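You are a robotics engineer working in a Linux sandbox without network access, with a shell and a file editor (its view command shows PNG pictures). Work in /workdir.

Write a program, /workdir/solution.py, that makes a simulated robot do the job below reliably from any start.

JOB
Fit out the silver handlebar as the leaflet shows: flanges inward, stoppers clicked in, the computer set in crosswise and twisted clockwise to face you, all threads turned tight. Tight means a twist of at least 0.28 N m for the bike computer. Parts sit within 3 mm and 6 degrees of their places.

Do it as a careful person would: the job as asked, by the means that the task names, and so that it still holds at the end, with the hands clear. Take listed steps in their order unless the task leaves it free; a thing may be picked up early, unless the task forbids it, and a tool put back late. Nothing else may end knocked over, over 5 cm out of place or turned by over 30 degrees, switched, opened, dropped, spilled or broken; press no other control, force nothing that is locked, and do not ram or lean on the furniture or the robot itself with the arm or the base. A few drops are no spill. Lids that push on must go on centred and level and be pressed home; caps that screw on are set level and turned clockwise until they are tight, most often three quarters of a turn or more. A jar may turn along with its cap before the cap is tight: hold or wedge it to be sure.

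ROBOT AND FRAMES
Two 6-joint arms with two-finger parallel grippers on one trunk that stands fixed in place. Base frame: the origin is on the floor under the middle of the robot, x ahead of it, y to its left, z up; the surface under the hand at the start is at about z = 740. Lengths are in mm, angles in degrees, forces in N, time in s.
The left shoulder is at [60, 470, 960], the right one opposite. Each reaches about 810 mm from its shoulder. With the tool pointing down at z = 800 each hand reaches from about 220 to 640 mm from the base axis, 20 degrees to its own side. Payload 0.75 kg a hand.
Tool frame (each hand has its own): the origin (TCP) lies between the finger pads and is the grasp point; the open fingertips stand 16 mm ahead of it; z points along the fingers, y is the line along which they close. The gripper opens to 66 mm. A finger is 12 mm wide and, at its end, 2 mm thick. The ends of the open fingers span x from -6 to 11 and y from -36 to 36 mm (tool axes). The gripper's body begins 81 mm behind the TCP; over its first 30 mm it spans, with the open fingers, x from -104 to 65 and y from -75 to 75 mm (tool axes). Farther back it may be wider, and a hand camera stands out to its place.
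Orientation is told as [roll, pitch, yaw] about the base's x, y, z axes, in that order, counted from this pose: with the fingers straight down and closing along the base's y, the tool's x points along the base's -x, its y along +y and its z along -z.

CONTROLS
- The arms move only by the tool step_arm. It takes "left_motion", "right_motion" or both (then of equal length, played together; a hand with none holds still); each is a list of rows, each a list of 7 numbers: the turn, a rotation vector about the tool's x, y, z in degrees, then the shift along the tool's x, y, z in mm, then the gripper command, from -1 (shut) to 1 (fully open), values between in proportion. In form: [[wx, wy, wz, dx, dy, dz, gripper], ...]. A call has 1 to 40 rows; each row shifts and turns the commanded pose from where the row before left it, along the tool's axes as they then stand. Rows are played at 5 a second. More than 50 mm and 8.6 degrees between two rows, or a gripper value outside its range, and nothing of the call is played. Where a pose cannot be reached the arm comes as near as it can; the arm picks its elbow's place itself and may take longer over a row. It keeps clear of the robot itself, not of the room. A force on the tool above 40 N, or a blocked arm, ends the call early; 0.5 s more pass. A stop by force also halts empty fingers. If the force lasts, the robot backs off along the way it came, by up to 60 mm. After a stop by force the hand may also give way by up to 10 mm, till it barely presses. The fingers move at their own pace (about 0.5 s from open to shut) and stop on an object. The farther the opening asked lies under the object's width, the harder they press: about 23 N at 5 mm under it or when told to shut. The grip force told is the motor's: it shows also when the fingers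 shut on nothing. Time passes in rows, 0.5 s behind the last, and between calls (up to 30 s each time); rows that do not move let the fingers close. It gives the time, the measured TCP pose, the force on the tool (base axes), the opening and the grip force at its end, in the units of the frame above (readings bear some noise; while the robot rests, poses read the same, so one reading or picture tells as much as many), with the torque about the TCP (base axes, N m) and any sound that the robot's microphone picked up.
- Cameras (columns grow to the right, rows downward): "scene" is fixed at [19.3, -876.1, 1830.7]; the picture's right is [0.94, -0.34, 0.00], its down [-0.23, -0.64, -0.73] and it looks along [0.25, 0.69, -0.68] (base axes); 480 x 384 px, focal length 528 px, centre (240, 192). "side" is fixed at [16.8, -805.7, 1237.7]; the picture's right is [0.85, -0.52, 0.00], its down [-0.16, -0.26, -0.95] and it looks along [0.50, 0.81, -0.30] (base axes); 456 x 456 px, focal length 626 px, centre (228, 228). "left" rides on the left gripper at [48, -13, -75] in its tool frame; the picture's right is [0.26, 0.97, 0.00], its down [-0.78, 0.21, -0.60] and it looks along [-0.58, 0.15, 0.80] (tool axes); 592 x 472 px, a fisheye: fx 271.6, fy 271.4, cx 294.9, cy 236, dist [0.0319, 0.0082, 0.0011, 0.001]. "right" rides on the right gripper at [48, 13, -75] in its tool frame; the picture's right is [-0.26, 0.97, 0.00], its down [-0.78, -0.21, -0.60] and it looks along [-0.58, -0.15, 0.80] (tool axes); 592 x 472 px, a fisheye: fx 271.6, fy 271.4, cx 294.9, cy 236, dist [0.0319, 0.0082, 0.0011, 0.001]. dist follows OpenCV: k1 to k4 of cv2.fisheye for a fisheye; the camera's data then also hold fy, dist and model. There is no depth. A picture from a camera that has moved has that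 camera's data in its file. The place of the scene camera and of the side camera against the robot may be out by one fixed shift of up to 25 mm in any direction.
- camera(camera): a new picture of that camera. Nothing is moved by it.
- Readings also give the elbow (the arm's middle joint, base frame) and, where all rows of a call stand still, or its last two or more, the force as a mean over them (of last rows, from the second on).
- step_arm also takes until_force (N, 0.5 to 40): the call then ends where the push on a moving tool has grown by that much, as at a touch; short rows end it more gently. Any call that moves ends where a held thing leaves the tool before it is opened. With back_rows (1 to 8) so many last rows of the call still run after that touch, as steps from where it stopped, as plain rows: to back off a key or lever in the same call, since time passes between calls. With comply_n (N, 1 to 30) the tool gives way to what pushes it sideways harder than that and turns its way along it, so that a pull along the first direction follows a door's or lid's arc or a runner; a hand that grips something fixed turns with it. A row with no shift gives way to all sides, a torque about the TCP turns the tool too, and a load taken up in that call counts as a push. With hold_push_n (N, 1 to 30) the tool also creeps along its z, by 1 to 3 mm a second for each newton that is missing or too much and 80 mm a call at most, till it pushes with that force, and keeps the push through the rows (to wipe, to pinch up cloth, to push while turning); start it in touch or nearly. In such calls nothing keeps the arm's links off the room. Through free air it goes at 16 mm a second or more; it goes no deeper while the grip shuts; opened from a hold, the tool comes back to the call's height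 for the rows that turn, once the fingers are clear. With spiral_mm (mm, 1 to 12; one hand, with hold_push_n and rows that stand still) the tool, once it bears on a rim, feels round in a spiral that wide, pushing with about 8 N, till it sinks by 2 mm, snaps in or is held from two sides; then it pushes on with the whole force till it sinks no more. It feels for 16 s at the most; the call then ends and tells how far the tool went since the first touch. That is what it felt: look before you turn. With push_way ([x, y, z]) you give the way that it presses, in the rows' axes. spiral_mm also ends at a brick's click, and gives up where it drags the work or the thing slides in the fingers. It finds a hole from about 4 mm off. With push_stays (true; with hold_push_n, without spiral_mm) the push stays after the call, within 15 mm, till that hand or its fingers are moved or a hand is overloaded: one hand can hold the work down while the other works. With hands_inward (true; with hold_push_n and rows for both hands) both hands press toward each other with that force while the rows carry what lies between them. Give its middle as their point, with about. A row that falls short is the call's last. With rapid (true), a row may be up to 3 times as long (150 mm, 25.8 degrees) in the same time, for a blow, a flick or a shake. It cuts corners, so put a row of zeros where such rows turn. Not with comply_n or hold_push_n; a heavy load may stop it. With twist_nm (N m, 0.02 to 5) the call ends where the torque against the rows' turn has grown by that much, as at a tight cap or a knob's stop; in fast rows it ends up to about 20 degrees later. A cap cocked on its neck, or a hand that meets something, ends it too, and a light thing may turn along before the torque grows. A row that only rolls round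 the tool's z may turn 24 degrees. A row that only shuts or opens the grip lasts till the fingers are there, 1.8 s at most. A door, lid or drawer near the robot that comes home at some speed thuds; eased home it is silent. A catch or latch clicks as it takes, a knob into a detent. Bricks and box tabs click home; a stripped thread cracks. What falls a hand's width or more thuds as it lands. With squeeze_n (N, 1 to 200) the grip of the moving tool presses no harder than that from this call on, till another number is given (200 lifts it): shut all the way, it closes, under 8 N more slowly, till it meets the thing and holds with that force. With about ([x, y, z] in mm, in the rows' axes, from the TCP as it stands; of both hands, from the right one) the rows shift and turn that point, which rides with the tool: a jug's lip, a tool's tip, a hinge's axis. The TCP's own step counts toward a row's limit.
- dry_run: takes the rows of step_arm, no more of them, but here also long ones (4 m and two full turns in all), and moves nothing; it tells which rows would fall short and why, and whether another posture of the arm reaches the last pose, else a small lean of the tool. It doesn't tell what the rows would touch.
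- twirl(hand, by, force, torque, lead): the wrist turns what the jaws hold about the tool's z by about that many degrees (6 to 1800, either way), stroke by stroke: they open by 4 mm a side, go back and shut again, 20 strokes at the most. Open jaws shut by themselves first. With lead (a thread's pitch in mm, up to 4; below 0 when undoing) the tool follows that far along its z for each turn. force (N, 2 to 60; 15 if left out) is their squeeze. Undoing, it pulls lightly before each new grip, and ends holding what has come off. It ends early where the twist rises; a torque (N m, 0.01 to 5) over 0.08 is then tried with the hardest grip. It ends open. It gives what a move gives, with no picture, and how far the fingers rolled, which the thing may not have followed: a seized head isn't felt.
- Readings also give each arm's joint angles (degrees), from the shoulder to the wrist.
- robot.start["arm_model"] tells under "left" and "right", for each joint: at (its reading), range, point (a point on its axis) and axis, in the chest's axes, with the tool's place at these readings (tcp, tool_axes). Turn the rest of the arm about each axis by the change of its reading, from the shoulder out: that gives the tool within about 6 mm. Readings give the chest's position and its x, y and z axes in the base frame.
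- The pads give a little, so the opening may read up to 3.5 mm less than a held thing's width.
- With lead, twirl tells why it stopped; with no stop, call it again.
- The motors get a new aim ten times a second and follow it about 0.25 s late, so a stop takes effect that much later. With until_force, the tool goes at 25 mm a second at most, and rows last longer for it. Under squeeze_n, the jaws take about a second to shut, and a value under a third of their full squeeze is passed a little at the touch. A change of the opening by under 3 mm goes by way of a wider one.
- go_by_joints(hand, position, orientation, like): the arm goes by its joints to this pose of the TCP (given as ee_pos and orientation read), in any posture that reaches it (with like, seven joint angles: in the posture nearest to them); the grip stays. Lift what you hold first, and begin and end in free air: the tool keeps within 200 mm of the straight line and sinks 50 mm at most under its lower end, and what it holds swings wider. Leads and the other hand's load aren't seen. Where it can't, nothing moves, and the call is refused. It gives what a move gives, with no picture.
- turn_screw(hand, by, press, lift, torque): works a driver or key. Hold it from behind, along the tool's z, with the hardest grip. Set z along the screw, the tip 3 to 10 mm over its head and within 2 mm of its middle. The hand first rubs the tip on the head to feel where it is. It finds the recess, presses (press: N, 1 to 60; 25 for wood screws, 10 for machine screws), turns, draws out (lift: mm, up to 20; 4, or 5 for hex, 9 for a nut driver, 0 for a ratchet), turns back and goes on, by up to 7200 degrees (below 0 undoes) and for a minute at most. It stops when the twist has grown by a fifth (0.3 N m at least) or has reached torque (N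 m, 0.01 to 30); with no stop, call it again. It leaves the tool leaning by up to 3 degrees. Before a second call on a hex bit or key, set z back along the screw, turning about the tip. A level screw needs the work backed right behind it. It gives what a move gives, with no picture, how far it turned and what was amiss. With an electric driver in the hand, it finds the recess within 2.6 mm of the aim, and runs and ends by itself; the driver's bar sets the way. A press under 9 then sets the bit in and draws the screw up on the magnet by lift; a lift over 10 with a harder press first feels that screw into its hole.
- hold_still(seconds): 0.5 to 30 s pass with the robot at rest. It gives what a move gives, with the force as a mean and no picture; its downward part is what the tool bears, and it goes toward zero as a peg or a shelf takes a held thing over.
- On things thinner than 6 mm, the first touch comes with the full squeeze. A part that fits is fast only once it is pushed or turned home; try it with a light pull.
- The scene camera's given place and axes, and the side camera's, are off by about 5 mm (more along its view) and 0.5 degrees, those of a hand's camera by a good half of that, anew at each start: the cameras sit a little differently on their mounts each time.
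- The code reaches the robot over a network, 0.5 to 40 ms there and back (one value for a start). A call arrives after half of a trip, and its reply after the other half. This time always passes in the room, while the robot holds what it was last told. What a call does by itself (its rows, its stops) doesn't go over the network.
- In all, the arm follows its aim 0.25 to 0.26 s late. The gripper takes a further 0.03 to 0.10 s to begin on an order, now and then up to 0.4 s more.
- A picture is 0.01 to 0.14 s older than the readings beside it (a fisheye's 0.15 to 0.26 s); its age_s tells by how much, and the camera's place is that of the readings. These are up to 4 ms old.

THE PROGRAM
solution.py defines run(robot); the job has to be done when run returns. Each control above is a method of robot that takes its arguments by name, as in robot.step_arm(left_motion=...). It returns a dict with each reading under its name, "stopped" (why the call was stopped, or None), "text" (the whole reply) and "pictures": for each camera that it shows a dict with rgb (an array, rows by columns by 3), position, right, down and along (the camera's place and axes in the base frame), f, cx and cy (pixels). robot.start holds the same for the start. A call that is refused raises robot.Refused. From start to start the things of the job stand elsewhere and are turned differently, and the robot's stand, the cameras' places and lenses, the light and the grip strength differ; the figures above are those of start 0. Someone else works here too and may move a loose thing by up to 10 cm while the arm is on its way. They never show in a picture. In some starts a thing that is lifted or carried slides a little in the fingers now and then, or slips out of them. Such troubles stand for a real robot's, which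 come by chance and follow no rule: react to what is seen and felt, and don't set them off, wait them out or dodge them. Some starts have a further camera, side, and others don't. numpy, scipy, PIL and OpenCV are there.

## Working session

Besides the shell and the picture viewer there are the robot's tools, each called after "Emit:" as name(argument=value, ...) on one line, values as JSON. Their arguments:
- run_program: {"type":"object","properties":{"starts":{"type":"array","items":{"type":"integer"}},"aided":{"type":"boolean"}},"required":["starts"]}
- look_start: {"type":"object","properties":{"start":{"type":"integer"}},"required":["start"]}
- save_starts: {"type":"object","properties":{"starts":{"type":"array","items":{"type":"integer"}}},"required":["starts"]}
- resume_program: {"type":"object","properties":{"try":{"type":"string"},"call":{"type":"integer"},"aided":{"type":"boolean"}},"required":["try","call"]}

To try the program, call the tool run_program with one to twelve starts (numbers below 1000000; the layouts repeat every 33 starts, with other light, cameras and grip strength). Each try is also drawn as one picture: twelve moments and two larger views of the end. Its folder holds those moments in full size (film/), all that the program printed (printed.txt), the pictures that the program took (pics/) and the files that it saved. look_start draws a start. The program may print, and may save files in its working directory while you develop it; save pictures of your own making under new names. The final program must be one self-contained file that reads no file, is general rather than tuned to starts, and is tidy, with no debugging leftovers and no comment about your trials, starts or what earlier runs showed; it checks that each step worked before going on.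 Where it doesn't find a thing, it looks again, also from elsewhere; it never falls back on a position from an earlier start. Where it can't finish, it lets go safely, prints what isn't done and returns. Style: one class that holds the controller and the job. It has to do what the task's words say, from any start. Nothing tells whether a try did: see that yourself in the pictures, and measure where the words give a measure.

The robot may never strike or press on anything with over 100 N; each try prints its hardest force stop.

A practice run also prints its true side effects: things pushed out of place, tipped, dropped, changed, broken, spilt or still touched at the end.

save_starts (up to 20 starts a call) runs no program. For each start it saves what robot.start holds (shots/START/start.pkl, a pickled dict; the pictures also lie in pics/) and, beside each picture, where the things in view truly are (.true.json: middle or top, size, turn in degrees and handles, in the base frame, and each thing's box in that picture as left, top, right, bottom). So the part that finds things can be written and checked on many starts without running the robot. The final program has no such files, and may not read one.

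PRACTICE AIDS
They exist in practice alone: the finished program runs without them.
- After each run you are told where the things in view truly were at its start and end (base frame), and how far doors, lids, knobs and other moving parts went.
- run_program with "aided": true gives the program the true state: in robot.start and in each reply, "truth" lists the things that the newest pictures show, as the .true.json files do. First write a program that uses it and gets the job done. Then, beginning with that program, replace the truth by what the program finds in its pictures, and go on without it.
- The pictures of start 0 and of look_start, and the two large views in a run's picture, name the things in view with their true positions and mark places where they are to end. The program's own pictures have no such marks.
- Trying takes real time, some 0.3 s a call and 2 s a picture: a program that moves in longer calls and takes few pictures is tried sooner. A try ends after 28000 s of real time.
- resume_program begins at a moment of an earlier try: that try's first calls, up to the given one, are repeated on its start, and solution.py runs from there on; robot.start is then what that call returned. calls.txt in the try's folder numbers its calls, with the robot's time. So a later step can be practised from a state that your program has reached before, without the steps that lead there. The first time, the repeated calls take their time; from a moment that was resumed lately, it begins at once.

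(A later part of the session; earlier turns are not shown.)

```bash
cd /workdir && cat t35.py t36.py build.sh sm.sh src/dev_base.py src/full.py src/90_run.py
```

```text
from t32 import *
import warnings; warnings.simplefilter('error')
for run in sys.argv[1:]:
    j=relink(load(run,fresh=False)); V=j.views[-20:]; th={(t['name'],tuple(t['centre'])):t for v in V for t in v['truth'] or []}
    t0=time.time()
    try: j.take_stock(V)
    except Exception as e: import traceback; sys.stdout.write(traceback.format_exc()[-600:])
    sys.stdout.write('%s mount %s %.0fs\n'%(run,j.stand[:2,3].round(),time.time()-t0)); used=set()
    for part in list(j.parts):
        T=part['pose']; solid=part['solid']; k=min((k for k in th if solid['name'] in k[0] and 'rest' not in k[0]),key=lambda k:np.linalg.norm(T[:3,3]-k[1])); used.add(k)
        hand='left' if T[1,3]>j.stand[1,3] else 'right'; res=''
        if solid is not COMPUTER:
            seat={'collar':128.7,'grip':67.5,'stopper':-4.4}[solid['name']]; stations=np.linspace(-solid["tubes"][-1][1]-25,seat,3)
            j.uses={hand:j.grasps(solid,lambda ih:j.threading(hand,ih,stations)[0])}; res=staged(j,part); part['pose']=T
        sys.stdout.write('   %s %s off %s tilt %.0f (%s) %s\n'%(solid['name'],T[:3,3].round(),(T[:3,3]-k[1]).round(),np.arccos(T[2,2])/DEG,th[k]['tilt'],res))
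    sys.stdout.write('   missed %s\n'%[(k[0][-7:],k[1],th[k]['tilt']) for k in th if k not in used and re.search('collar|flanged|stopper|computer',k[0])])
from util import *
rows=[]
for d in sorted(glob.glob('shots/*/start.pkl'),key=lambda d:int(d.split('/')[1])):
    s=pickle.load(open(d,'rb')); j=HandlebarJob.__new__(Dev); Dev.__init__(j,FakeRobot(s))
    for h in HANDS:
        v={'hand':h,'rgb':np.array(s['pictures'][h]['rgb'],np.uint8),'width':66.,'lens':j.lens[h]}
        rgb=v['rgb'].astype(np.float32); m=j.unhidden(v)>0; u=rgb[m]+1; t=np.log(u[:,:2]/u[:,1:]); t0=np.median(t[u[:,1]>30],axis=0); g=(np.abs(t-t0)<.06).all(1)
        grey=rgb.mean(2); hp=grey-cv2.GaussianBlur(grey,(0,0),1); noise=np.median(np.abs(hp[m]))*1.48
        gr=np.hypot(*np.gradient(cv2.GaussianBlur(grey,(0,0),.5))); gr2=np.hypot(*np.gradient(cv2.GaussianBlur(grey,(0,0),2)))
        rows.append((int(d.split('/')[1]),h[0],*t0,np.percentile(u[g][:,1],25),np.median(u[g][:,1]),(u.max(1)>250).mean(),noise,np.percentile(gr,99.5)/np.percentile(gr2,99.5),g.mean()))
A=np.array([r[2:] for r in rows])
for k,name in enumerate(('r/g','g/b','p25','med','sat','noise','sharp','greyfrac')):
    o=np.argsort(A[:,k]); f=lambda i:'%d%s:%.2f'%(*rows[i][:2],A[i,k])
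    sys.stdout.write('%s lo %s | med %.2f | hi %s\n'%(name,' '.join(map(f,o[:5])),np.median(A[:,k]),' '.join(map(f,o[-5:]))))
print(len(rows))
#!/bin/bash
# build.sh [experiment]
cd /workdir/src
if [ -z "$1" ]; then cat [0-9]*.py > ../solution.py; else cat $(ls [0-8]*.py) dev_base.py $1 > ../solution.py; fi
cat $(ls [0-8]*.py) dev_base.py > ../job.py
python3 -m py_compile ../solution.py
#!/bin/bash
# compact summary of a run's dbg files
for d in runs/$1_*; do f=$d/dbg.txt; echo "$(basename $d): tips $(grep -c '  tip' $f) picks $(grep -c '  at #' $f) unjam $(grep -c unjam $f) | thumbs $(grep thumb $f | awk '{printf "%s%s ",$2,($3=="[]"?"-":$3)}' | tr -d "[]'" ) | gaps $(grep '  gap' $f | awk '{printf "%s ",$2}') | over $(grep -c '  over' $f) reads $(grep -o 'read [-0-9.]*' $f | awk '{printf "%s ",$2}')"; done


import pickle, time, os
np.set_printoptions(precision=2,suppress=True,linewidth=200)
class Counted:
    def __init__(s,robot,n=0): s.r=robot; s.n=n; s.start=robot.start; s.Refused=getattr(robot,'Refused',Exception)
    def __getattr__(s,name):
        f=getattr(s.r,name)
        def g(**k):
            s.n+=1; r=f(**k)
            if 'truth' in r: s.truth=r['truth']
            return r
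        return g
class Dev(HandlebarJob):
    def __init__(s,robot):
        s.hist=[]; s.views=[]; s.t0=time.time()
        super().__init__(Counted(robot)); s.start={k:v for k,v in robot.start.items()}
    def take(s,reply):
        super().take(reply)
        s.hist.append(({k:v for k,v in reply.items() if k not in('pictures','truth')},{h:s.aim[h].copy() for h in HANDS},{h:s.q[h].copy() for h in HANDS}))
        if reply['stopped']: print('  STOPPED',s.robot.n,reply['stopped'][:150])
    def look(s,hand,rested=False):
        v=super().look(hand,rested); v['n']=len(s.views); v['time']=s.reply['time_s']; v['call']=s.robot.n; v['truth']=s.robot.__dict__.get('truth'); s.views.append(dict(v,fix=v['fix'])); return v
    def calibrate(s,views):
        r=super().calibrate(views)
        for v in views: s.views[v['n']]['fix']=v['fix']
        return r
    def dump(s,name='log.pkl'):
        keep=('hand','rgb','q','width','lens','fix','n','time','call','truth')
        for v in s.views:
            for k in list(v):
                if k not in keep: del v[k]
        d={k:v for k,v in s.__dict__.items() if k not in('robot','troubles')}; d['calls']=s.robot.n
        pickle.dump(d,open(name,'wb'))
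    def mark(s,name):
        V=s.views; s.views=[]; s.dump(name+'.pkl'); s.views=V; print('MARK',name,'call',s.robot.n,'t',s.reply['time_s'])
    @classmethod
    def resume(c,robot,path):
        s=c.__new__(c); s.__dict__.update(pickle.load(open('/workdir/runs/'+path+'.pkl','rb'))); s.robot=Counted(robot,s.calls); s.troubles=(RuntimeError,)
        if 'sag' in s.__dict__:
            del s.sag; s.anchored={}
            for h in HANDS: s.anchor(h)
        return s
    def note(s,solid,middle,T,share): s.__dict__.setdefault('notes',[]).append((solid['name'],middle,T,share))
    def tell(s,h,tag,T=None):
        print(' ',tag,'#%d'%s.robot.n,s.tool(h)[:3,3] if T is None else difference(s.tool(h),T)*np.repeat([1,1/DEG],3),'F',s.reply[h+'_force'],'w',s.reply[h+'_width'])
    def say(s,h,tag='',ref=None):
        r=s.reply; T=s.tool(h); t=r['text']; snd=[l for l in t.split('\n') if 'sound' in l or 'heard' in l]
        print(tag,'#%d'%s.robot.n,T[:3,3] if ref is None else difference(inverse(ref[0])@T,inverse(ref[0])@ref[1])*np.repeat([1,1/DEG],3),'F',np.array(r[h+'_force']) if ref is None else np.array(r[h+'_force'])@ref[0][:3,:3],'w',r[h+'_width'],*snd)
def relink(j):
    for p in j.parts: p['solid']={s['name']:s for s in (COLLAR,GRIP,STOPPER,COMPUTER)}[p['solid']['name']]
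    return j
def tr(j,name):
    t=[t for t in j.views[-1]['truth'] or [] if t['name']==name]; return (t[0]['centre'],t[0]['yaw'],t[0]['tilt']) if t else None
import builtins, traceback, sys
def print(*a,**k):
    with open('dbg.txt','a') as f:
        builtins.print(*a,file=f,**k)
        if sys.exc_info()[0] not in (None,RuntimeError): traceback.print_exc(file=f)
    if a and str(a[0]).startswith(('Trouble','Giving','Not done','!')): builtins.print(*a)
def run(robot):
    j=Dev(robot)
    try: j.run()
    except Exception as e: print('! CRASH',repr(e)[:150],traceback.extract_tb(e.__traceback__)[-1].name)
    finally: j.dump()


def run(robot):
    HandlebarJob(robot).run()
```

```bash
cd /workdir && cat src/05_shapes.py src/06_room.py src/10_arm.py
```

```text
# A solid is a stack of tubes (from, to, inner radius, outer radius) along its own z; a core widens it to a rounded box.
# From afar it shows as a patch (colour, radius). Its postures are (tilt of z, turn from the patch's long axis, height).
COLLAR = {"name": "collar", "across": 30, "colour": "blue", "patch": ("blue", 5),
          "tubes": [(-4.35, 4.35, 11.8, 14.65), (-4.0, 4.0, 11.4, 14.95)],
          "postures": [(90, 90, 32), (180, 0, 4.5), (180, 0, 18)]
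          + [(90, yaw, height) for yaw in (90, 55, 125, 20, 160) for height in (30, 15)]}
GRIP = {"name": "grip", "across": 30, "colour": "orange", "patch": ("orange", 16),
        "tubes": [(-56.8, 53.6, 11.4, 15.0), (53.6, 56.8, 11.4, 18.7)],
        "postures": [(90, yaw, height) for height in (32, 17) for yaw in (0, 180)]}
STOPPER = {"name": "stopper", "across": 30, "colour": "dark", "patch": ("dark", 7),
           "tubes": [(-4.9, -3.0, 0.0, 13.2), (-3.0, 3.0, 0.0, 14.7), (3.0, 19.5, 0.0, 8.5), (19.5, 22.1, 0.0, 6.8)],
           "postures": [(180, 0, 22), (180, 0, 31), (0, 0, 5)] + [(112, yaw, 14) for yaw in range(0, 360, 45)]}
COMPUTER = {"name": "computer", "across": 46, "patch": ("display", 12), "tubes": [(-20.0, 0.0, 0.0, 7.0)], "core": (28.0, 16.0),
            "marks": [{"colour": "green", "tubes": [(-0.1, 0.0, 0.0, 0.3)], "core": (25.6, 17.6), "middle": (2.9, 0, 0)},
                      {"colour": "orange", "tubes": [(-0.1, 0.0, 0.0, 0.3)], "core": (1.7, 8.2), "middle": (-29.0, 0, 0)}],
            "postures": [(0, yaw + flip, 20) for yaw in (0, 25, -25, 60, -60, 90) for flip in (0, 180)]}
MOUNT = {"name": "mount", "colour": "blue", "patch": ("blue", 12),
         "tubes": [(-3.6, -1.8, 12.6, 18.8), (-5.0, -0.4, 14.0, 17.35)], "postures": [(0, 0, 140)]}
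BUTTED_COLLAR = dict(COLLAR, tubes=[(-4.35, 4.35, 14.3, 14.8)], shaft=14.2)
STOPPER_HEAD = dict(STOPPER, tubes=STOPPER["tubes"][:2])
BAR_END = {"name": "bar", "colour": "metal", "tubes": [(0.0, 125.0, 0.0, 11.1)], "open": 125.0}

# What goes on each end of the bar, in order, and how far in from the end it is seated.
SEATS = (("inner collar", COLLAR, 128.7), ("grip", GRIP, 67.5), ("outer collar", COLLAR, 6.2), ("stopper", STOPPER, -4.4))

# Stages of starting a part on the bar: its tilt, its front's place (aside, up, in), the push along the bar and the push down.
HOOKING = ((10, 0, 2.5, -5, 0, 0), (10, 0, 2.5, 0, 0, 0), (10, 0, 2.5, 0.3, 2, 0), (10, 0, 0, 2, 2.5, 2), (5, 0, 0, 4, 2.5, 1.2),
           (0, 0, 0, 6, 2.5, 0))
PLUGGING = ((0, 0, 0, -5, 0, 0), (0, 0, 0, 0, 0, 0), (0, 0, 0, 2, 2.5, 0), (0, 1.7, 1.7, 2, 3, 0), (0, -1.7, 1.7, 2, 3, 0),
            (0, -1.7, -1.7, 2, 3, 0), (0, 1.7, -1.7, 2, 3, 0), (0, 0, 0, 4, 3.5, 0))

# How high the computer's top stands over the mount's when it is set in.
SET_IN = 16.1
CROSSWISE = 90.5

# The finger as convex pieces: x, distance outward from the pad, z.
FINGER = [[(x, y, 15) for x in (-2, 9.5) for y in (0, 2)] + [(x, y, z) for x, z in ((-17, -58), (24, -46)) for y in (2, 23)],
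          [(x, y, z) for x, z in ((22, -45), (30, -50), (31, -58), (22, -70), (-11, -70), (-17, -58)) for y in (2.3, 24)]]

# Points on the edges of the shut fingers, the middle of their leading edge first.
SHUT_FINGERS = np.array([(x, y * (2 + 0.29 * up), 15 - up) for up in range(30) for x in (-2 - 0.2 * up, 9.5 + 0.24 * up) for y in (0, -1, 1)])


def pierces(solid, eye, points):
    """Whether the lines from the eye through these points meet the solid (all in the solid's frame)."""
    rays = points - eye
    along = np.where(np.abs(rays[:, 2]) < 1e-6, 1e-6, rays[:, 2])
    nearest = -(rays[:, :2] @ eye[:2]) / (rays[:, :2] ** 2).sum(1)
    met = np.zeros(len(rays), bool)
    for start, end, inner, outer in solid["tubes"]:
        t = np.sort([(start - eye[2]) / along, (end - eye[2]) / along], axis=0)
        t = np.vstack([t, np.clip(nearest, t[0], t[1])])
        off = np.abs(eye[:2] + t[..., None] * rays[:, :2]) - solid.get("core", 0)
        radius = np.linalg.norm(np.maximum(off, 0), axis=-1)
        met |= (radius.min(0) < outer) & (radius.max(0) >= inner)
    return met


def outline(solid, eye):
    """Points on the solid's silhouette as seen from the eye, and the outward direction at each."""
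    core, middle = np.r_[solid.get("core", (0, 0)), 0], solid.get("middle", 0)
    eye = eye - middle
    angle = (np.arange(48) + 0.5) * np.pi / 24
    radial = np.c_[np.cos(angle), np.sin(angle), np.zeros(48)]
    points, tangents = [], []
    for start, end, inner, outer in solid["tubes"]:
        for z in {start, end} - {solid.get("open")}:
            for radius in (radius for radius in (inner, outer) if radius > 1):
                points.append(radius * radial + z * EZ)
                tangents.append(np.cross(EZ, radial))
            for k in (0, 1) if core.any() else ():
                for side in (-1, 1):
                    run = np.arange(1.2 - core[k], core[k] - 1, 1.5)[:, None] * np.eye(3)[k]
                    points.append(run + side * (core[1 - k] + outer) * np.eye(3)[1 - k] + z * EZ)
                    tangents.append(np.tile(np.eye(3)[k], (len(run), 1)))
        if not core.any() and np.hypot(*eye[:2]) > outer:
            z = np.arange(start + 1, end - 0.5, 2.0)[:, None] * EZ
            for side in (-1, 1):
                limb = np.arctan2(eye[1], eye[0]) + side * np.arccos(outer / np.hypot(*eye[:2]))
                points.append(z + outer * np.array([np.cos(limb), np.sin(limb), 0]))
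                tangents.append(np.tile(EZ, (len(z), 1)))
    points = np.vstack(points)
    normals = unit(np.cross(points - eye, np.vstack(tangents)))
    side = pierces(solid, eye, points - 0.25 * normals) * 1 - pierces(solid, eye, points + 0.25 * normals)
    if "shaft" in solid:
        rays = (points - eye)[:, :2]
        nearest = -(rays @ eye[:2]) / (rays ** 2).sum(1)
        side *= (nearest > 1) | (np.linalg.norm(eye[:2] + nearest[:, None] * rays, axis=1) > solid["shaft"])
    return points[side != 0] + middle, (normals * side[:, None])[side != 0]


def block(T, half, radius=0.0):
    """An obstacle: a box around T whose outline in T's x and y is widened by the radius."""
    return np.r_[inverse(T)[:3].ravel(), half, radius]


def rod(a, b, radius):
    a, b = np.asarray(a, float), np.asarray(b, float)
    return block(axis_frame((a + b) / 2, b - a, (0.3, 0.5, 0.8)), (0, 0, np.linalg.norm(b - a) / 2), radius)


def blocks_of(solid, T):
    return [block(T @ frame(p=(start + end) / 2 * EZ), (*solid.get("core", (0, 0)), (end - start) / 2), outer)
            for start, end, _, outer in solid["tubes"]]


def distances(blocks, points):
    """From each point to the nearest obstacle; below zero inside it."""
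    blocks = np.asarray(blocks, np.float32)
    flat = points.reshape(-1, 3).astype(np.float32)
    gaps = []
    for some in np.array_split(flat, len(flat) // 400 + 1):
        x, y, z = (np.abs(blocks[:, 4 * k:4 * k + 3] @ some.T + blocks[:, 4 * k + 3, None]) - blocks[:, 12 + k, None] for k in range(3))
        side = np.sqrt(np.maximum(x, 0) ** 2 + np.maximum(y, 0) ** 2) + np.minimum(np.maximum(x, y), 0) - blocks[:, 15, None]
        gaps.append((np.sqrt(np.maximum(side, 0) ** 2 + np.maximum(z, 0) ** 2) + np.minimum(np.maximum(side, z), 0)).min(0))
    return np.concatenate(gaps).reshape(points.shape[:-1])


def balls_of(solid, T):
    """Balls (x, y, z, radius) that stand in for a carried solid."""
    x, y = solid.get("core", (0, 0))
    ring = np.unique([(i * x, j * y) for i in (-1, 0, 1) for j in (-1, 1)], axis=0)
    balls = []
    for start, end, _, outer in solid["tubes"]:
        radius = min(outer, max((end - start) / 2, 4))
        spokes = about(2, np.arange(8) * np.pi / 4)[:, :2, 0] * (outer - radius) if outer > radius + 1 else np.zeros((1, 2))
        for z in np.linspace(min(start + radius, (start + end) / 2), max(end - radius, (start + end) / 2), int((end - start) / 14) + 1):
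            balls += [(*(apply(T, (*(c + s), z))), radius) for c in ring for s in spokes]
    return np.array(balls)


# The table, and the robot's own platform.
ROOM = [block(frame(p=(500, 0, TABLE - 100)), (1000, 2000, 100)), block(frame(p=(-300, 0, TABLE)), (482, 2000, 103))]

# The hand as balls (x, y, z, radius) in the tool frame; a finger's y counts outward from its pad.
FINGER_BALLS = np.array([(x, y, z, r) for xs, y, z, r in (
    ((-0.5, 8), 1.2, 13.5, 1.5), ((-1, 8.5), 2.3, 8.5, 2.5), ((-1.5, 9), 3.3, 3, 3.4), ((-2, 10), 5, -4, 4.6),
    ((-2, 11), 7.5, -13, 6.5), ((-2, 12), 11, -27, 9), ((-5, 18), 13, -47, 12), ((-3, 14), 15, -64, 13)) for x in xs])
HAND_BALLS = np.array([(x, y, -86, 12) for x in (-26, 10) for y in (-44, -22, 0, 22, 44)]
                      + [(x, y, z, 7) for x in (-31, -8, 15) for y in (-69, -58, 58, 69) for z in (-82, -90)]
                      + [(50, y, -80, 16) for y in (-13, 13)] + [(40, 0, -105, 24), (0, 0, -115, 33), (0, 0, -148, 34), (0, 0, -195, 40)]
                      + [(x, y, -115, 21) for x in (-92, -65, -38) for y in (-15, 15)])


def bar_end(side):
    """An end of the bar in the stand's frame: z points inward along it, y up."""
    return axis_frame((-104, side * 358, -16.3), (np.sin(6 * DEG), -side * np.cos(6 * DEG), 0), EZ)


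def stand_blocks(S):
    """The stand with the bar and its levers; S lies in the middle of the computer mount's top."""
    rods = [((-135, 0, -140), (-135, 0, 12), 21), ((-135, 0, -15), (-58, 0, -15), 19), ((-80, -23, -15), (-80, 23, -15), 23),
            ((-80, -38, -15), (-80, -24, -15), 21), ((-62, -31, -11), (-28, -28, -11), 7), ((-32, -29, -11), (-10, -8, -11), 7),
            ((0, 0, -14), (0, 0, 0), 18), ((-80, -75, -15), (-80, 75, -15), 16)]
    for side in (-1, 1):
        rods += [(np.multiply(a, (1, side, 1)), np.multiply(b, (1, side, 1)), radius) for a, b, radius in (
            ((-80, 70, -15), (-80, 125, -15), 14), ((-80, 120, -15), (-105, 358, -15), 11.5), ((-89, 208, -15), (-91, 225, -15), 16),
            ((-88, 216, -17), (-50, 216, -27), 11), ((-55, 163, -25), (-52, 228, -27), 13), ((-48, 220, -30), (-43, 306, -47), 7))]
    return [rod(apply(S, a), apply(S, b), radius) for a, b, radius in rods] + [block(S @ frame(p=(-135, 0, -140)), (52, 62, 8))]


def rest_blocks(G):
    """The rest that bears a grip at G (z toward the flange, y up): board, two rails and a cup."""
    return [block(G @ frame(p=(0, -26, -37)), (30, 6, 150)), rod(apply(G, (0, -20, -171)), apply(G, (0, 1, -171)), 14),
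            *(block(G @ frame(p=(x, -16, -9)), (1.5, 4.5, 118)) for x in (-10, 10))]



class HandlebarJob:
    SEAT_SPREAD = np.r_[4, 4, 5, np.full(3, 0.3 * DEG)]
    FRICTION = np.array([0.24, 0.14, 0.19, 0.1, 0.08, 0.25]) * DEG
    STIFFNESS = np.array([80, 150, 150, 70, 85, 11]) * 1000.0
    WEIGHT_GIVE = np.array([[0, 1.6, 0, 0, 0, 0], [0, 0.55, 2.0, 0, 0, 0], [0, 1.4, 0, 9.0, 4.7, 60]]) * DEG / 1000
    VIEW_SPREAD = np.r_[np.full(3, 0.4), np.full(3, 0.06 * DEG)]

    def __init__(self, robot):
        self.robot = robot
        self.troubles = (RuntimeError, ValueError, IndexError, cv2.error, robot.Refused)
        self.reply, self.heard, self.upset = robot.start, [], False
        self.shoulder, self.limits, self.q, self.aim = {}, {}, {}, {}
        self.offset, self.mount, self.lens = {}, {}, {}
        self.opening = dict.fromkeys(HANDS, OPEN)
        self.stand, self.socket, self.ends, self.stand_blocks = None, None, {}, ROOM
        self.fixed, self.fixtures, self.rests = ROOM, ROOM, []
        self.parts, self.held = [], dict.fromkeys(HANDS)
        for hand in HANDS:
            self.learn_arm(hand)

    # ------------------------------------------------------------------ kinematics

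    def learn_arm(self, hand):
        start = self.robot.start
        model = start["arm_model"][hand]
        point = np.array(model["point"])
        self.shoulder[hand] = point[1] + start["chest position"]
        self.links = np.linalg.norm([point[3] - point[1], point[5] - point[3], model["tcp"] - point[5]], axis=1)
        self.offset[hand] = np.zeros(6)
        self.q[hand] = self.joints(hand, self.reading(hand))
        self.anchor(hand)
        used = [0, 1, 3, 4, 5, 6]
        zero = (self.q[hand] - np.array(model["at"])[used] * DEG) * [0, 1, 1, 0, 0, 0]
        self.limits[hand] = (np.array(model["range"])[used] * DEG).T + zero
        picture = start["pictures"][hand]
        self.lens[hand] = {k: np.array(picture[k], float) for k in ("f", "fy", "cx", "cy", "dist")}
        self.mount[hand] = inverse(self.reading(hand)) @ axis_frame(picture["position"], picture["along"], picture["down"])

    def reading(self, hand):
        R = Rotation.from_euler("xyz", self.reply[hand + "_orientation"], degrees=True).as_matrix()
        return frame(R @ about(1, np.pi), self.reply[hand + "_ee_pos"])

    def chain(self, hand, q):
        """Elbow, wrist, tool pose and joint axes for one or many sets of joint angles."""
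        q = np.asarray(q, float)
        waist = about(2, q[..., 0])
        upper = waist @ about(1, q[..., 1])
        fore = upper @ about(1, q[..., 2])
        rolled = fore @ about(2, q[..., 3])
        R = rolled @ about(1, q[..., 4]) @ about(2, q[..., 5])
        elbow = self.shoulder[hand] + self.links[0] * upper[..., 2]
        wrist = elbow + self.links[1] * fore[..., 2]
        axes = np.stack([waist[..., 2], waist[..., 1], waist[..., 1], fore[..., 2], rolled[..., 1], R[..., 2]], -2)
        return elbow, wrist, frame(R, wrist + self.links[2] * R[..., 2]), axes

    def pose(self, hand, q):
        return self.chain(hand, q)[2]

    def jacobian(self, hand, q):
        elbow, wrist, T, axes = self.chain(hand, q)
        pivots = np.array([self.shoulder[hand]] * 2 + [elbow] + [wrist] * 3)
        return np.vstack([np.cross(axes, T[:3, 3] - pivots).T, axes.T])

    def joints(self, hand, T):
        """Joint angles for one or many tool poses; out of reach, the elbow's angle is zero."""
        a, b, c = self.links
        w = T[..., :3, 3] - c * T[..., :3, 2] - self.shoulder[hand]
        reach = np.linalg.norm(w, axis=-1)
        waist = np.arctan2(w[..., 1], w[..., 0])
        bend = np.arccos(np.clip((reach ** 2 - a * a - b * b) / (2 * a * b), -1, 1))
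        lift = np.arccos(w[..., 2] / reach) - np.arctan2(b * np.sin(bend), a + b * np.cos(bend))
        R = np.swapaxes(about(2, waist) @ about(1, lift + bend), -1, -2) @ T[..., :3, :3]
        return np.stack([waist, lift, bend, np.arctan2(R[..., 1, 2], R[..., 0, 2]),
                         np.arccos(np.clip(R[..., 2, 2], -1, 1)), np.arctan2(R[..., 2, 1], -R[..., 2, 0])], -1)

    def true_q(self, hand):
        return self.q[hand] + self.offset[hand]

    def tool(self, hand):
        """Where the tool truly is, by the calibrated model."""
        return self.pose(hand, self.true_q(hand))

    def carried(self, hand):
        """The held part's pose."""
        return self.tool(hand) @ self.held[hand]["in_hand"]

    # ------------------------------------------------------------------ motion

    def take(self, reply):
        self.reply = reply
        for hand in HANDS:
            self.q[hand] = self.joints(hand, self.reading(hand))
        for line in reply["text"].splitlines():
            self.heard += re.findall("snap|pop", line) if "heard" in line else []

    def play(self, aims, **options):
        """Commands each hand through its list of motor angles, a row for each; tells why it stopped."""
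        count = max(len(path) for path in aims.values())
        for first in range(0, count, 40):
            motion = {}
            for hand, path in aims.items():
                rows, before = [], self.pose(hand, self.aim[hand])
                for k in range(first, min(first + 40, count)):
                    self.aim[hand] = np.array(path[min(k, len(path) - 1)], float)
                    after = self.pose(hand, self.aim[hand])
                    step = inverse(before) @ after
                    row = np.r_[turn_of(step[:3, :3]) / DEG, step[:3, 3], 2 * self.opening[hand] / OPEN - 1]
                    rows.append([round(float(v), 5) for v in row])
                    before = after
                motion[hand + "_motion"] = rows
            self.take(self.robot.step_arm(**motion, **options))
            for hand in aims if self.reply["stopped"] else ():
                self.anchor(hand)
            for hand, part in self.held.items():
                if part is not None and self.reply[hand + "_width"] < part["solid"]["across"] / 2:
                    part["pose"], self.held[hand] = self.carried(hand), None
                    self.fingers(hand, part["solid"]["across"] + 14)
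                    raise RuntimeError(f"the {part['solid']['name']} slipped out of the {hand} hand")
            if self.reply["stopped"]:
                break
        return self.reply["stopped"]

    def spaced(self, hand, waypoints, step=35.0, turn_step=8.0):
        """A path through waypoints in joint space, in rows of at most these mm and degrees."""
        path = []
        for a, b in zip(waypoints[:-1], waypoints[1:]):
            T = self.pose(hand, np.linspace(a, b, 9))
            mm = np.linalg.norm(np.diff(T[:, :3, 3], axis=0), axis=1).max()
            angle = np.linalg.norm(turn_of(np.swapaxes(T[:-1, :3, :3], 1, 2) @ T[1:, :3, :3]), axis=1).max()
            count = int(np.ceil(8 * max(mm / step, max(angle, np.abs(b - a).max() / 8) / DEG / turn_step, 1e-6)))
            path += list(np.linspace(a, b, count + 1)[1:])
        return path

    def sag(self, hand, q):
        """By how much the motors' aim has to lie past q to bear the arm's weight."""
        elbow, wrist, T, axes = self.chain(hand, q)
        pivots = np.stack([0 * elbow + self.shoulder[hand]] * 2 + [elbow] + [wrist] * 3, -2)
        weights = (elbow, wrist, wrist + T[..., :3, :3] @ [-10, 0, 100])
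        return sum(give * np.cross(axes, at[..., None, :] - pivots)[..., 2] for give, at in zip(self.WEIGHT_GIVE, weights))

    def anchor(self, hand):
        """After a call that has moved the motors' aim by itself, takes that aim to lie where the arm is."""
        self.aim[hand] = self.q[hand] + self.sag(hand, self.q[hand])

    def follow(self, paths, free=True, **options):
        """Takes the hands along paths of true joint angles, aiming past each row by the joints' sag and friction."""
        aims, due = {}, {}
        for hand, path in paths.items():
            path = np.array(path) - self.offset[hand]
            rows, due[hand] = [self.aim[hand]], self.q[hand]
            for q, sag in zip(path, self.sag(hand, path)):
                friction = self.FRICTION + np.abs(sag) / 2
                middle = q + friction * np.tanh((q - due[hand]) / (0.05 * DEG))
                due[hand] = np.clip(due[hand], middle - friction, middle + friction)
                rows.append(middle + sag)
            aims[hand] = self.spaced(hand, rows, 48, 8.4)
        stopped = self.play(aims, **options)
        for hand in paths if free and not stopped else ():
            miss = self.q[hand] - due[hand]
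            self.aim[hand] = self.aim[hand] + miss * np.clip(np.abs(miss) / (0.8 * DEG), 0.3, 1)
        return stopped

    def line(self, hand, T, step=10.0, turn_step=4.0):
        """The joint path of a straight move of the tool to T."""
        start = self.tool(hand)
        x = difference(T, start)
        count = int(np.ceil(max(np.linalg.norm(x[:3]) / step, np.linalg.norm(x[3:]) / DEG / turn_step, 1e-6)))
        poses = np.array([nudged(start, x * k / count) for k in range(1, count + 1)])
        return np.unwrap(np.vstack([self.true_q(hand), self.joints(hand, poses)]), axis=0)[1:]

    def slide(self, hand, T, step=10.0, **options):
        return self.follow({hand: self.line(hand, T, step)}, **options)

    def settle(self, hand, T, within=0.6, tries=6):
        """Corrects the pose in free air until the tool is at T."""
        for _ in range(tries):
            miss = difference(T, self.tool(hand))
            if np.linalg.norm(miss[:3]) < within and np.linalg.norm(miss[3:]) < within * DEG:
                return True
            self.slide(hand, T)
        return False

    def loaded(self, hand, T, force, at):
        """The joint angles to aim at for a tool, held back at T, to bear at that point with this force and no other."""
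        q = self.joints(hand, T)
        return q + self.jacobian(hand, q).T @ np.r_[force, np.cross(at - T[:3, 3], force)] / self.STIFFNESS

    def press(self, hand, T, force, at):
        return self.follow({hand: [self.loaded(hand, T, force * share, at) for share in np.linspace(0, 1, 5)]}, free=False)

    def relax(self, hand):
        """Takes the load off the arm where it stands."""
        self.slide(hand, self.tool(hand), free=False)

    def rest(self, hand, rows=2):
        self.play({hand: [self.aim[hand]] * rows})

    def fingers(self, hand, opening, **options):
        """Opens or shuts the fingers; gives the width they end at."""
        self.opening[hand] = opening
        self.play({hand: [self.aim[hand]] * 3}, **options)
        return self.reply[hand + "_width"]

    # ------------------------------------------------------------------ pictures

    def look(self, hand, rested=False):
        """A picture of the hand's camera, taken at rest, with the state of the arm."""
        if not rested:
            self.rest(hand, 1)
        rgb = np.array(self.robot.camera(camera=hand)["pictures"][hand]["rgb"], np.uint8)
        return {"hand": hand, "rgb": rgb, "q": self.q[hand].copy(), "width": float(self.reply[hand + "_width"]),
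                "lens": self.lens[hand], "fix": np.zeros(6)}

    def camera(self, view):
        hand = view["hand"]
        return nudged(self.pose(hand, view["q"] + self.offset[hand]) @ self.mount[hand], view["fix"])
```

```bash
cd /workdir && cat src/20_calib.py src/35_find.py src/45_survey.py src/50_pick.py
```

```text
    # ------------------------------------------------------------------ self-calibration

    def features(self, view):
        grey = cv2.cvtColor(view["rgb"], cv2.COLOR_RGB2GRAY)
        usable = cv2.erode(self.unhidden(view), np.ones((13, 13), np.uint8))
        keys, words = cv2.SIFT_create(1500, contrastThreshold=0.008).detectAndCompute(grey, usable)
        pixels = np.array([k.pt for k in keys]) - 0.25
        colour = sample(cv2.blur(view["rgb"], (9, 9)), pixels[None])[0] + 1.0
        tint = np.log(colour[:, :2] / colour[:, 1:])
        plain = np.linalg.norm(tint - np.median(tint, axis=0), axis=1) < 0.05
        return to_rays(view["lens"], pixels), np.sqrt(words / words.sum(1, keepdims=True)), plain

    @staticmethod
    def matches(features, cameras, gate):
        """Features seen in two pictures: the pictures' numbers, both rays, and whether they are grey."""
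        found = []
        for i, (rays_i, words_i, plain) in enumerate(features):
            for j, (rays_j, words_j, _) in enumerate(features[:i]):
                base = cameras[j][:3, 3] - cameras[i][:3, 3]
                if not 15 < np.linalg.norm(base) < 380:
                    continue
                across = unit(np.cross(rays_i @ cameras[i][:3, :3].T, base)) @ cameras[j][:3, :3]
                alike = words_i @ words_j.T
                alike[np.abs(across.astype(np.float32) @ rays_j.T.astype(np.float32)) > gate] = 0
                own, best = np.arange(len(alike)), alike.argmax(1)
                mutual, first = alike.argmax(0)[best] == own, 1 - alike[own, best]
                alike[own, best] = 0
                good = mutual & (first < 0.55 * (1 - alike.max(1))) & (first < 0.08)
                found += [(i, j, rays_i[k], rays_j[best[k]], plain[k]) for k in own[good]]
        return [np.array(column) for column in zip(*found)]

    @staticmethod
    def match_errors(A, B, rays_a, rays_b):
        """Per match, in radians: how far the rays miss each other and the table; and where they meet."""
        a, b = np.einsum("nij,nj->ni", A[:, :3, :3], rays_a), np.einsum("nij,nj->ni", B[:, :3, :3], rays_b)
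        base = B[:, :3, 3] - A[:, :3, 3]
        across_a, across_b = np.cross(a, base), np.cross(b, base)
        miss = (across_a * b).sum(1) / np.sqrt((across_a ** 2).sum(1) + (across_b ** 2).sum(1))
        normal = np.cross(a, b)
        meet = A[:, :3, 3] + a * (-(across_b * normal).sum(1) / (normal ** 2).sum(1))[:, None]
        on_table = A[:, :3, 3] + a * ((TABLE - A[:, 2, 3]) / np.minimum(a[:, 2], -0.05))[:, None]
        height = (np.cross(unit(on_table - B[:, :3, 3]), b) * unit(across_a)).sum(1) / 1.5
        return np.stack([miss, height], 1), meet

    def calibrate(self, views):
        """Finds the joints' zero errors and the cameras' seats from what overlapping pictures share.

        Gives the number of matches that agree with the table's height, and the matched points in the room."""
        count = len(views)
        seats = dict(self.mount)
        spread = np.r_[np.tile(np.r_[np.array([1, .6, .6, 2.5, 2.5, 2.5]) * DEG, self.SEAT_SPREAD], 2),
                       np.tile(self.VIEW_SPREAD, count)]

        def cameras(x):
            for k, hand in enumerate(HANDS):
                self.offset[hand] = x[12 * k:12 * k + 6]
                self.mount[hand] = nudged(seats[hand], x[12 * k + 6:12 * k + 12])
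            for view, fix in zip(views, x[24:].reshape(-1, 6)):
                view["fix"] = fix
            return np.array([self.camera(view) for view in views])

        def adjust(x, found, on_table, scales):
            a, b, rays_a, rays_b = found[:4]
            columns = np.concatenate([6 * a[:, None] + np.arange(6), 6 * b[:, None] + np.arange(6)], 1)
            tiny = np.diag([1e-3] * 3 + [1e-6] * 3)
            for scale in scales:
                C = cameras(x)
                chain = np.c_[np.zeros((6 * count, 24)), np.eye(6 * count)]
                for k in range(24):
                    moved = cameras(x + 1e-5 * np.eye(len(x))[k])
                    chain[:, k] = np.concatenate([difference(m, c) for m, c in zip(moved, C)]) / 1e-5
                errors = self.match_errors(C[a], C[b], rays_a, rays_b)[0]
                J = np.zeros((len(a), 2, 12))
                for k, step in enumerate(tiny):
                    moved = np.array([nudged(c, step) for c in C])
                    J[..., k] = (self.match_errors(moved[a], C[b], rays_a, rays_b)[0] - errors) / step[k]
                    J[..., 6 + k] = (self.match_errors(C[a], moved[b], rays_a, rays_b)[0] - errors) / step[k]
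                weight = np.c_[np.ones(len(a)), on_table] / (1 + (errors / scale) ** 2) ** 2 / (1.5 * scale) ** 2
                weight[:, 1] *= np.abs(errors[:, 0]) < 2 * scale
                H, g = np.zeros((6 * count, 6 * count)), np.zeros(6 * count)
                np.add.at(H, (columns[:, :, None], columns[:, None, :]), np.einsum("nri,nr,nrj->nij", J, weight, J))
                np.add.at(g, columns, np.einsum("nri,nr->ni", J, weight * errors))
                x = x - np.linalg.solve(chain.T @ H @ chain + np.diag(spread ** -2), chain.T @ g + x / spread ** 2)
            C = cameras(x)
            return (x,) + self.match_errors(C[a], C[b], rays_a, rays_b)

        features = [self.features(view) for view in views]
        x = np.zeros(len(spread))
        found = self.matches(features, cameras(x), 0.2)
        x, errors, meet = adjust(x, found, np.zeros(len(found[0])), np.geomspace(0.1, 0.002, 10))
        found = self.matches(features, cameras(x), 0.012)
        x, errors, meet = adjust(x, found, np.zeros(len(found[0])), [0.003, 0.002])
        on_table = (found[4] & (np.abs(meet - [470, 0, TABLE]) < [210, 520, 20]).all(1) & (np.abs(errors[:, 0]) < 0.003))
        x, errors, meet = adjust(x, found, on_table, [0.03, 0.015, 0.008, 0.004, 0.002, 0.0015, 0.0015, 0.0015])
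        return int((np.abs(errors[on_table]) < 0.003).all(1).sum()), meet[np.abs(errors[:, 0]) < 0.003]


    # ------------------------------------------------------------------ finding things

    def patches(self, solid, views, low, high):
        """Middle and long axis of each place in this box where the pictures agree on the solid's colour, best first."""
        colour, radius = solid["patch"]
        xs, ys, zs = (np.arange(a, b, step) for a, b, step in zip(low, high, (3, 3, 8)))
        points = np.stack(np.meshgrid(zs, xs, ys, indexing="ij"), -1)[..., [1, 2, 0]]
        total, weights = np.zeros(points.shape[:3]), np.full(points.shape[:3], 0.02)
        for view in views:
            local = apply(inverse(self.camera(view)), points).astype(np.float32)
            pixels = to_pixels(view["lens"], local)
            weight = self.in_sight(view, pixels) * (200 / np.linalg.norm(local, axis=-1)) ** 3
            total += weight * sample(self.evidence(view, colour), pixels)
            weights += weight
        mean = total / weights
        score = gaussian_filter(mean, (0, radius / 3, radius / 3)) - gaussian_filter(mean, (0, radius, radius))
        tops = np.argwhere((score == maximum_filter(score, (9, int(radius * 2.5), int(radius * 2.5)))) & (score > 0.1))
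        found = []
        for k, i, j in tops[np.argsort(-score[tuple(tops.T)])]:
            near = np.linalg.norm(points[k] - points[k, i, j], axis=-1) < max(4 * radius, 7 * radius - 21)
            pieces = label(near & (gaussian_filter(mean[k], 1) > 0.6 * gaussian_filter(mean[k], radius / 3)[i, j]))[0]
            inside = points[k][(pieces == pieces[i, j]) & near]
            long = np.linalg.eigh(np.cov(inside[:, :2].T))[1][:, 1]
            found.append((inside.mean(0) if radius > 10 else points[k, i, j], np.arctan2(long[1], long[0])))
        return found

    def best_views(self, point, views, count=4):
        """The views that show this point largest, with nothing of the hand or the stand before it."""
        scores = []
        for view in views:
            camera = self.camera(view)
            local = apply(inverse(camera), point + 12 * np.vstack([np.eye(3), -np.eye(3)]))
            seen = self.in_sight(view, to_pixels(view["lens"], local)[None]).mean()
            way = camera[:3, 3] - point
            hidden = distances(self.stand_blocks, point + unit(way) * np.arange(45, np.linalg.norm(way), 8)[:, None]).min() < 4
            scores.append(seen ** 2 * (0.3 if hidden else 1) / np.linalg.norm(way))
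        return [views[k] for k in np.argsort(scores)[::-1][:count] if scores[k] > 0.4 * max(scores)]

    def find(self, solid, views, low, high, count=1):
        """Poses of up to that many such things in this box."""
        found = []
        for middle, long in self.patches(solid, views, low, high)[:count + 6]:
            if any(np.linalg.norm(middle - T[:3, 3]) < 20 for T, _ in found):
                continue
            near = self.best_views(middle, views)
            best, share = None, 0.0
            for tilt, yaw, height in solid["postures"]:
                guess = frame(about(2, long + yaw * DEG) @ about(1, tilt * DEG), (*middle[:2], TABLE + height))
                T, met = self.fit(solid, guess, near, (6, 6, 6, 2, 2, 20), reaches=(8, 6, 4, 2.5, 1.5, 1, 0.7))
                if met > share:
                    best, share = T, met
                if share > 0.85 and (solid not in (GRIP, COMPUTER) or yaw > 90):
                    break
            self.note(solid, middle, best, share)
            if share > 0.5:
                found.append((best, share))
            if sum(share > 0.75 for _, share in found) == count:
                break
        return [T for T, _ in sorted(found, key=lambda entry: -entry[1])[:count]]

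    def locate_stand(self, views):
        """Finds the computer mount and both ends of the bar."""
        for mount in self.find(MOUNT, views, (450, -300, TABLE + 122), (800, 300, TABLE + 160), 2):
            for yaw in sorted(np.arange(-30, 30.1, 1.5), key=abs):
                S = frame(about(2, yaw * DEG), mount[:3, 3])
                fits = {}
                for hand in HANDS:
                    guess = S @ bar_end(SIDE[hand])
                    near = self.best_views(apply(guess, 30 * EZ), views)
                    fits[hand] = self.fit(BAR_END, guess, near, (6, 4, 5, 0.5, 1, 0.1), guess, (8, 6, 4, 2.5, 1.5, 1, 0.7))
                    self.note(BAR_END, guess[:3, 3], *fits[hand])
                if min(share for _, share in fits.values()) > 0.45:
                    self.ends = {hand: T for hand, (T, _) in fits.items()}
                    across = (self.ends["left"] - self.ends["right"])[:3, 3]
                    self.stand = axis_frame(mount[:3, 3], EZ, across)
                    self.stand_blocks = stand_blocks(self.stand)
                    return True
        return False

    def locate_leaflet(self, points):
        """The leaning leaflet behind the bar as an obstacle, from matched points; without them, as near as it can stand."""
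        local = apply(inverse(self.stand), points)
        local = local[(np.abs(local - (90, 0, 0)) < (170, 340, 120)).all(1)]
        best, middle, slope = 15, np.array([45.0, 0, 0]), about(1, -54 * DEG)
        for yaw in np.arange(-24, 24.1, 2) * DEG:
            R = about(2, yaw) @ about(1, -54 * DEG)
            depth = local @ R[:, 2]
            for level in np.arange(-130, -15, 4):
                flat = np.abs(depth - level) < 5
                if flat.sum() > best:
                    best, slope = flat.sum(), R
                    middle = R @ [0, np.percentile(local[flat] @ R[:, 1], (3, 97)).mean(), level]
        return block(self.stand @ frame(slope, middle) @ frame(p=(0, 0, -30)), (230, 250, 33))

    # ------------------------------------------------------------------ surveying the table

    def move_both(self, position, yaw, lean):
        """Takes both hands to mirrored poses high over the table."""
        goals = {hand: self.joints(hand, downward(np.multiply(position, (1, SIDE[hand], 1)), -SIDE[hand] * yaw, lean)) for hand in HANDS}
        if self.follow({hand: self.spaced(hand, [self.true_q(hand), goals[hand]], 30, 7) for hand in HANDS}):
            raise RuntimeError("a hand was stopped while looking round")

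    def survey(self, shift=(0, 0, 0)):
        """Pictures of the whole table from both hands."""
        self.opening = dict.fromkeys(HANDS, OPEN)
        views = []
        for position, yaw, lean in SURVEY:
            self.move_both(np.add(position, shift), yaw, lean)
            self.play({hand: [self.aim[hand]] for hand in HANDS})
            views += [self.look(hand, rested=True) for hand in HANDS]
        self.move_both(*PARKED)
        return views

    def park(self, hand):
        position, yaw, lean = PARKED
        T = downward(np.multiply(position, (1, SIDE[hand], 1)), -SIDE[hand] * yaw, lean)
        if np.linalg.norm(difference(T, self.tool(hand)) * np.repeat([1, 100], 3)) > 25:
            self.travel(hand, T)

    def make_way(self, hand):
        """Parks the other hand."""
        self.park(HANDS[1 - HANDS.index(hand)])

    def get_bearings(self):
        """Calibrates the arms and finds the stand, the leaflet and the parts."""
        views, seats = [], dict(self.mount)
        for shift in SHIFTS:
            views = views[-20:] + self.survey(shift)
            self.mount = dict(seats)
            agreeing, points = self.calibrate(views)
            if agreeing > 100 and self.locate_stand(views):
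                break
        else:
            raise RuntimeError("the handlebar was not found")
        neighbours = [block(self.stand @ frame(p=(0, side * (off + 400), -140)), (600, 400, height))
                      for side in (-1, 1) for off, height in ((520, 55), (640, 200))]
        self.socket = self.stand
        self.fixed = ROOM + self.stand_blocks + [self.locate_leaflet(points)] + neighbours
        self.take_stock(views)

    def take_stock(self, views):
        """Finds the parts that still lie on the table."""
        x, y = self.stand[:2, 3]
        self.parts = [part for part in self.parts if "seat" in part]
        for solid, count in ((GRIP, 2), (COLLAR, 4), (STOPPER, 2), (COMPUTER, 1)):
            count -= sum(part["solid"] is solid for part in self.parts)
            found = self.find(solid, views, (x - 385, y - 540, TABLE + 8), (x + 20, y + 540, TABLE + 42), count) if count else []
            self.parts += [{"solid": solid, "pose": T} for T in found]
        for T in (part["pose"] for part in self.parts if part["solid"] is GRIP and 26 < part["pose"][2, 3] - TABLE < 40):
            T = axis_frame(T[:3, 3], T[:3, 2] * (1, 1, 0), EZ)
            self.rests = [old for old in self.rests if np.linalg.norm(old[:3, 3] - T[:3, 3]) > 150] + [T]
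        self.fixtures = self.fixed + [b for T in self.rests for b in rest_blocks(T)]

    # ------------------------------------------------------------------ picking up

    def refit(self, part, views):
        """Measures a lying part anew; tells whether it is still about where it was."""
        solid, best = part["solid"], (None, 0.0)
        for reaches in ((4, 2.5, 1.5, 1, 0.7), (10, 7, 5, 3, 2, 1, 0.7)):
            best = max(best, self.fit(solid, part["pose"], views, (6, 6, 3, 2, 2, 10), reaches=reaches), key=lambda fit: fit[1])
            if best[1] > 0.7:
                break
        self.note(solid, part["pose"][:3, 3], *best)
        latest = self.fit(solid, best[0], views[-1:], np.full(6, 0.5), reaches=(1,))[1] if best[1] > 0.5 else 0.0
        print("  refit %s %.2f %.2f" % (solid["name"], best[1], latest))
        if latest > 0.4:
            part["pose"] = best[0]
        return latest > 0.4

    def pick(self, part, plan):
        """Takes the part as planned, looking at it twice on the way in, and draws it clear."""
        hand, way, name, views = plan["hand"], plan["entry"][:3], part["solid"]["name"], []
        self.make_way(hand)
        self.opening[hand] = plan["entry"][3]
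        self.travel(hand, shifted(part["pose"] @ plan["grasp"], 70 * way))
        for off in (24, 0):
            views.append(self.look(hand))
            if not self.refit(part, views):
                raise RuntimeError(f"the {name} is not where it was")
            T = part["pose"] @ plan["grasp"]
            if self.slide(hand, shifted(T, off * way), 10 if off else 5):
                raise RuntimeError(f"the {hand} hand was stopped on its way to the {name}")
        self.settle(hand, T, 1.0, 3)
        self.tell(hand, "at", T)
        width = self.fingers(hand, 0)
        if abs(width - part["solid"]["across"] + 2) > 4.5:
            self.fingers(hand, plan["entry"][3])
            self.slide(hand, shifted(T, 70 * way))
            raise RuntimeError(f"the fingers did not close on the {name}")
        planned, middle = inverse(plan["grasp"]), (inverse(self.tool(hand)) @ part["pose"])[:3, 3]
        part["in_hand"] = axis_frame(middle * (1, 0, 1), planned[:3, 2] * (1, 0, 1), planned[:3, 1])
        if part["solid"] is COLLAR and part["in_hand"][0, 2] < 0:
            part["in_hand"] = part["in_hand"] @ frame(about(1, np.pi))
        part["origin"], part["pose"], self.held[hand] = part["pose"], None, part
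        part.pop("seat", None)
        raised = shifted(self.tool(hand), 7 * EZ)
        self.slide(hand, raised, 5)
        self.slide(hand, shifted(raised, 55 * way))

    def check_hold(self, hand, view):
        """Measures how the part lies in the fingers; tells whether it could."""
        part, tool = self.held[hand], self.pose(hand, view["q"] + self.offset[hand])
        best, middle = (None, 0.0), part["in_hand"][:3, 3]
        for angle in (0, 15, -15, 30, -30, 50, -50, 75, -75):
            for x, z in ((0, 0), (0, 6), (6, 0), (-6, 0), (0, -6)):
                if best[1] < 0.85:
                    guess = tool @ frame(about(1, angle * DEG), middle + (x, 0, z)) @ frame(p=-middle) @ part["in_hand"]
                    T, share = self.fit(part["solid"], guess, [view], (4, 0.7, 4, 3, 10, 3), tool, (4, 2.5, 1.5, 1, 0.7))
                    best = (T, share) if share > best[1] + 0.04 else best
        self.note(part["solid"], apply(tool, middle), *best)
        if best[1] > 0.5:
            print("  hold %s %.2f" % (part["solid"]["name"], best[1]), (inverse(tool) @ best[0] - part["in_hand"])[:3, 3], "%.0f" % (np.arccos(min(1, (inverse(tool) @ best[0])[:3, 2] @ part["in_hand"][:3, 2])) / DEG))
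            part["in_hand"] = inverse(tool) @ best[0]
        return best[1] > 0.5

    def set_down(self, hand, T, way, opening):
        """Lays the held part down with the tool at T."""
        part = self.held[hand]
        self.travel(hand, shifted(T, 8 * EZ + 50 * way))
        self.slide(hand, shifted(T, 8 * EZ))
        self.slide(hand, shifted(T, -2 * EZ), 3, free=False)
        part["pose"], self.held[hand] = self.tool(hand) @ part["in_hand"], None
        self.fingers(hand, opening)
        self.slide(hand, shifted(self.tool(hand), 60 * way))

    def lay_aside(self, hand):
        """Puts the held part back where it came from, or else on a clear spot of the table."""
        part = self.held[hand]
        ways = [part["origin"]] + [downward((0, 0, 0), 0, lean) @ part["in_hand"] for lean in (0, 30, -30)]
        places = [part["origin"][None]] + [self.free_places(part, pose) for pose in ways]
        tools = np.vstack(places) @ inverse(part["in_hand"])
        costs, exits = self.grasp_costs(hand, part, tools, np.repeat([0, 40, 80, 80, 80], [len(some) for some in places]))
        if costs.min() == np.inf:
            raise RuntimeError(f"there is no place for the {part['solid']['name']}")
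        self.set_down(hand, tools[costs.argmin()], exits[costs.argmin(), :3], exits[costs.argmin(), 3])

    def stage(self, part, uses):
        """Plans a pick that suits the part's use, first moving the part to a better place if need be."""
        bearable = min(prices.min() for _, prices in uses.values()) + (8 if part["solid"] in (STOPPER, COMPUTER) else 40)
        for _ in range(4):
            plan = self.plan_pick(part, uses)
            relay = self.plan_relay(part, uses) if plan["cost"] > bearable else plan
            if part["solid"] is COMPUTER and min(plan["cost"], relay["cost"]) > bearable and self.swivel(part):
                continue
            if relay["cost"] + 6 >= plan["cost"]:
                break
            self.pick(part, relay)
            self.set_down(relay["hand"], relay["place"] @ relay["grasp"], relay["exit"][:3], relay["exit"][3])
        else:
            plan = self.plan_pick(part, uses)
        if plan["cost"] == np.inf:
            raise RuntimeError(f"no hand can get at the {part['solid']['name']}")
        return plan
```

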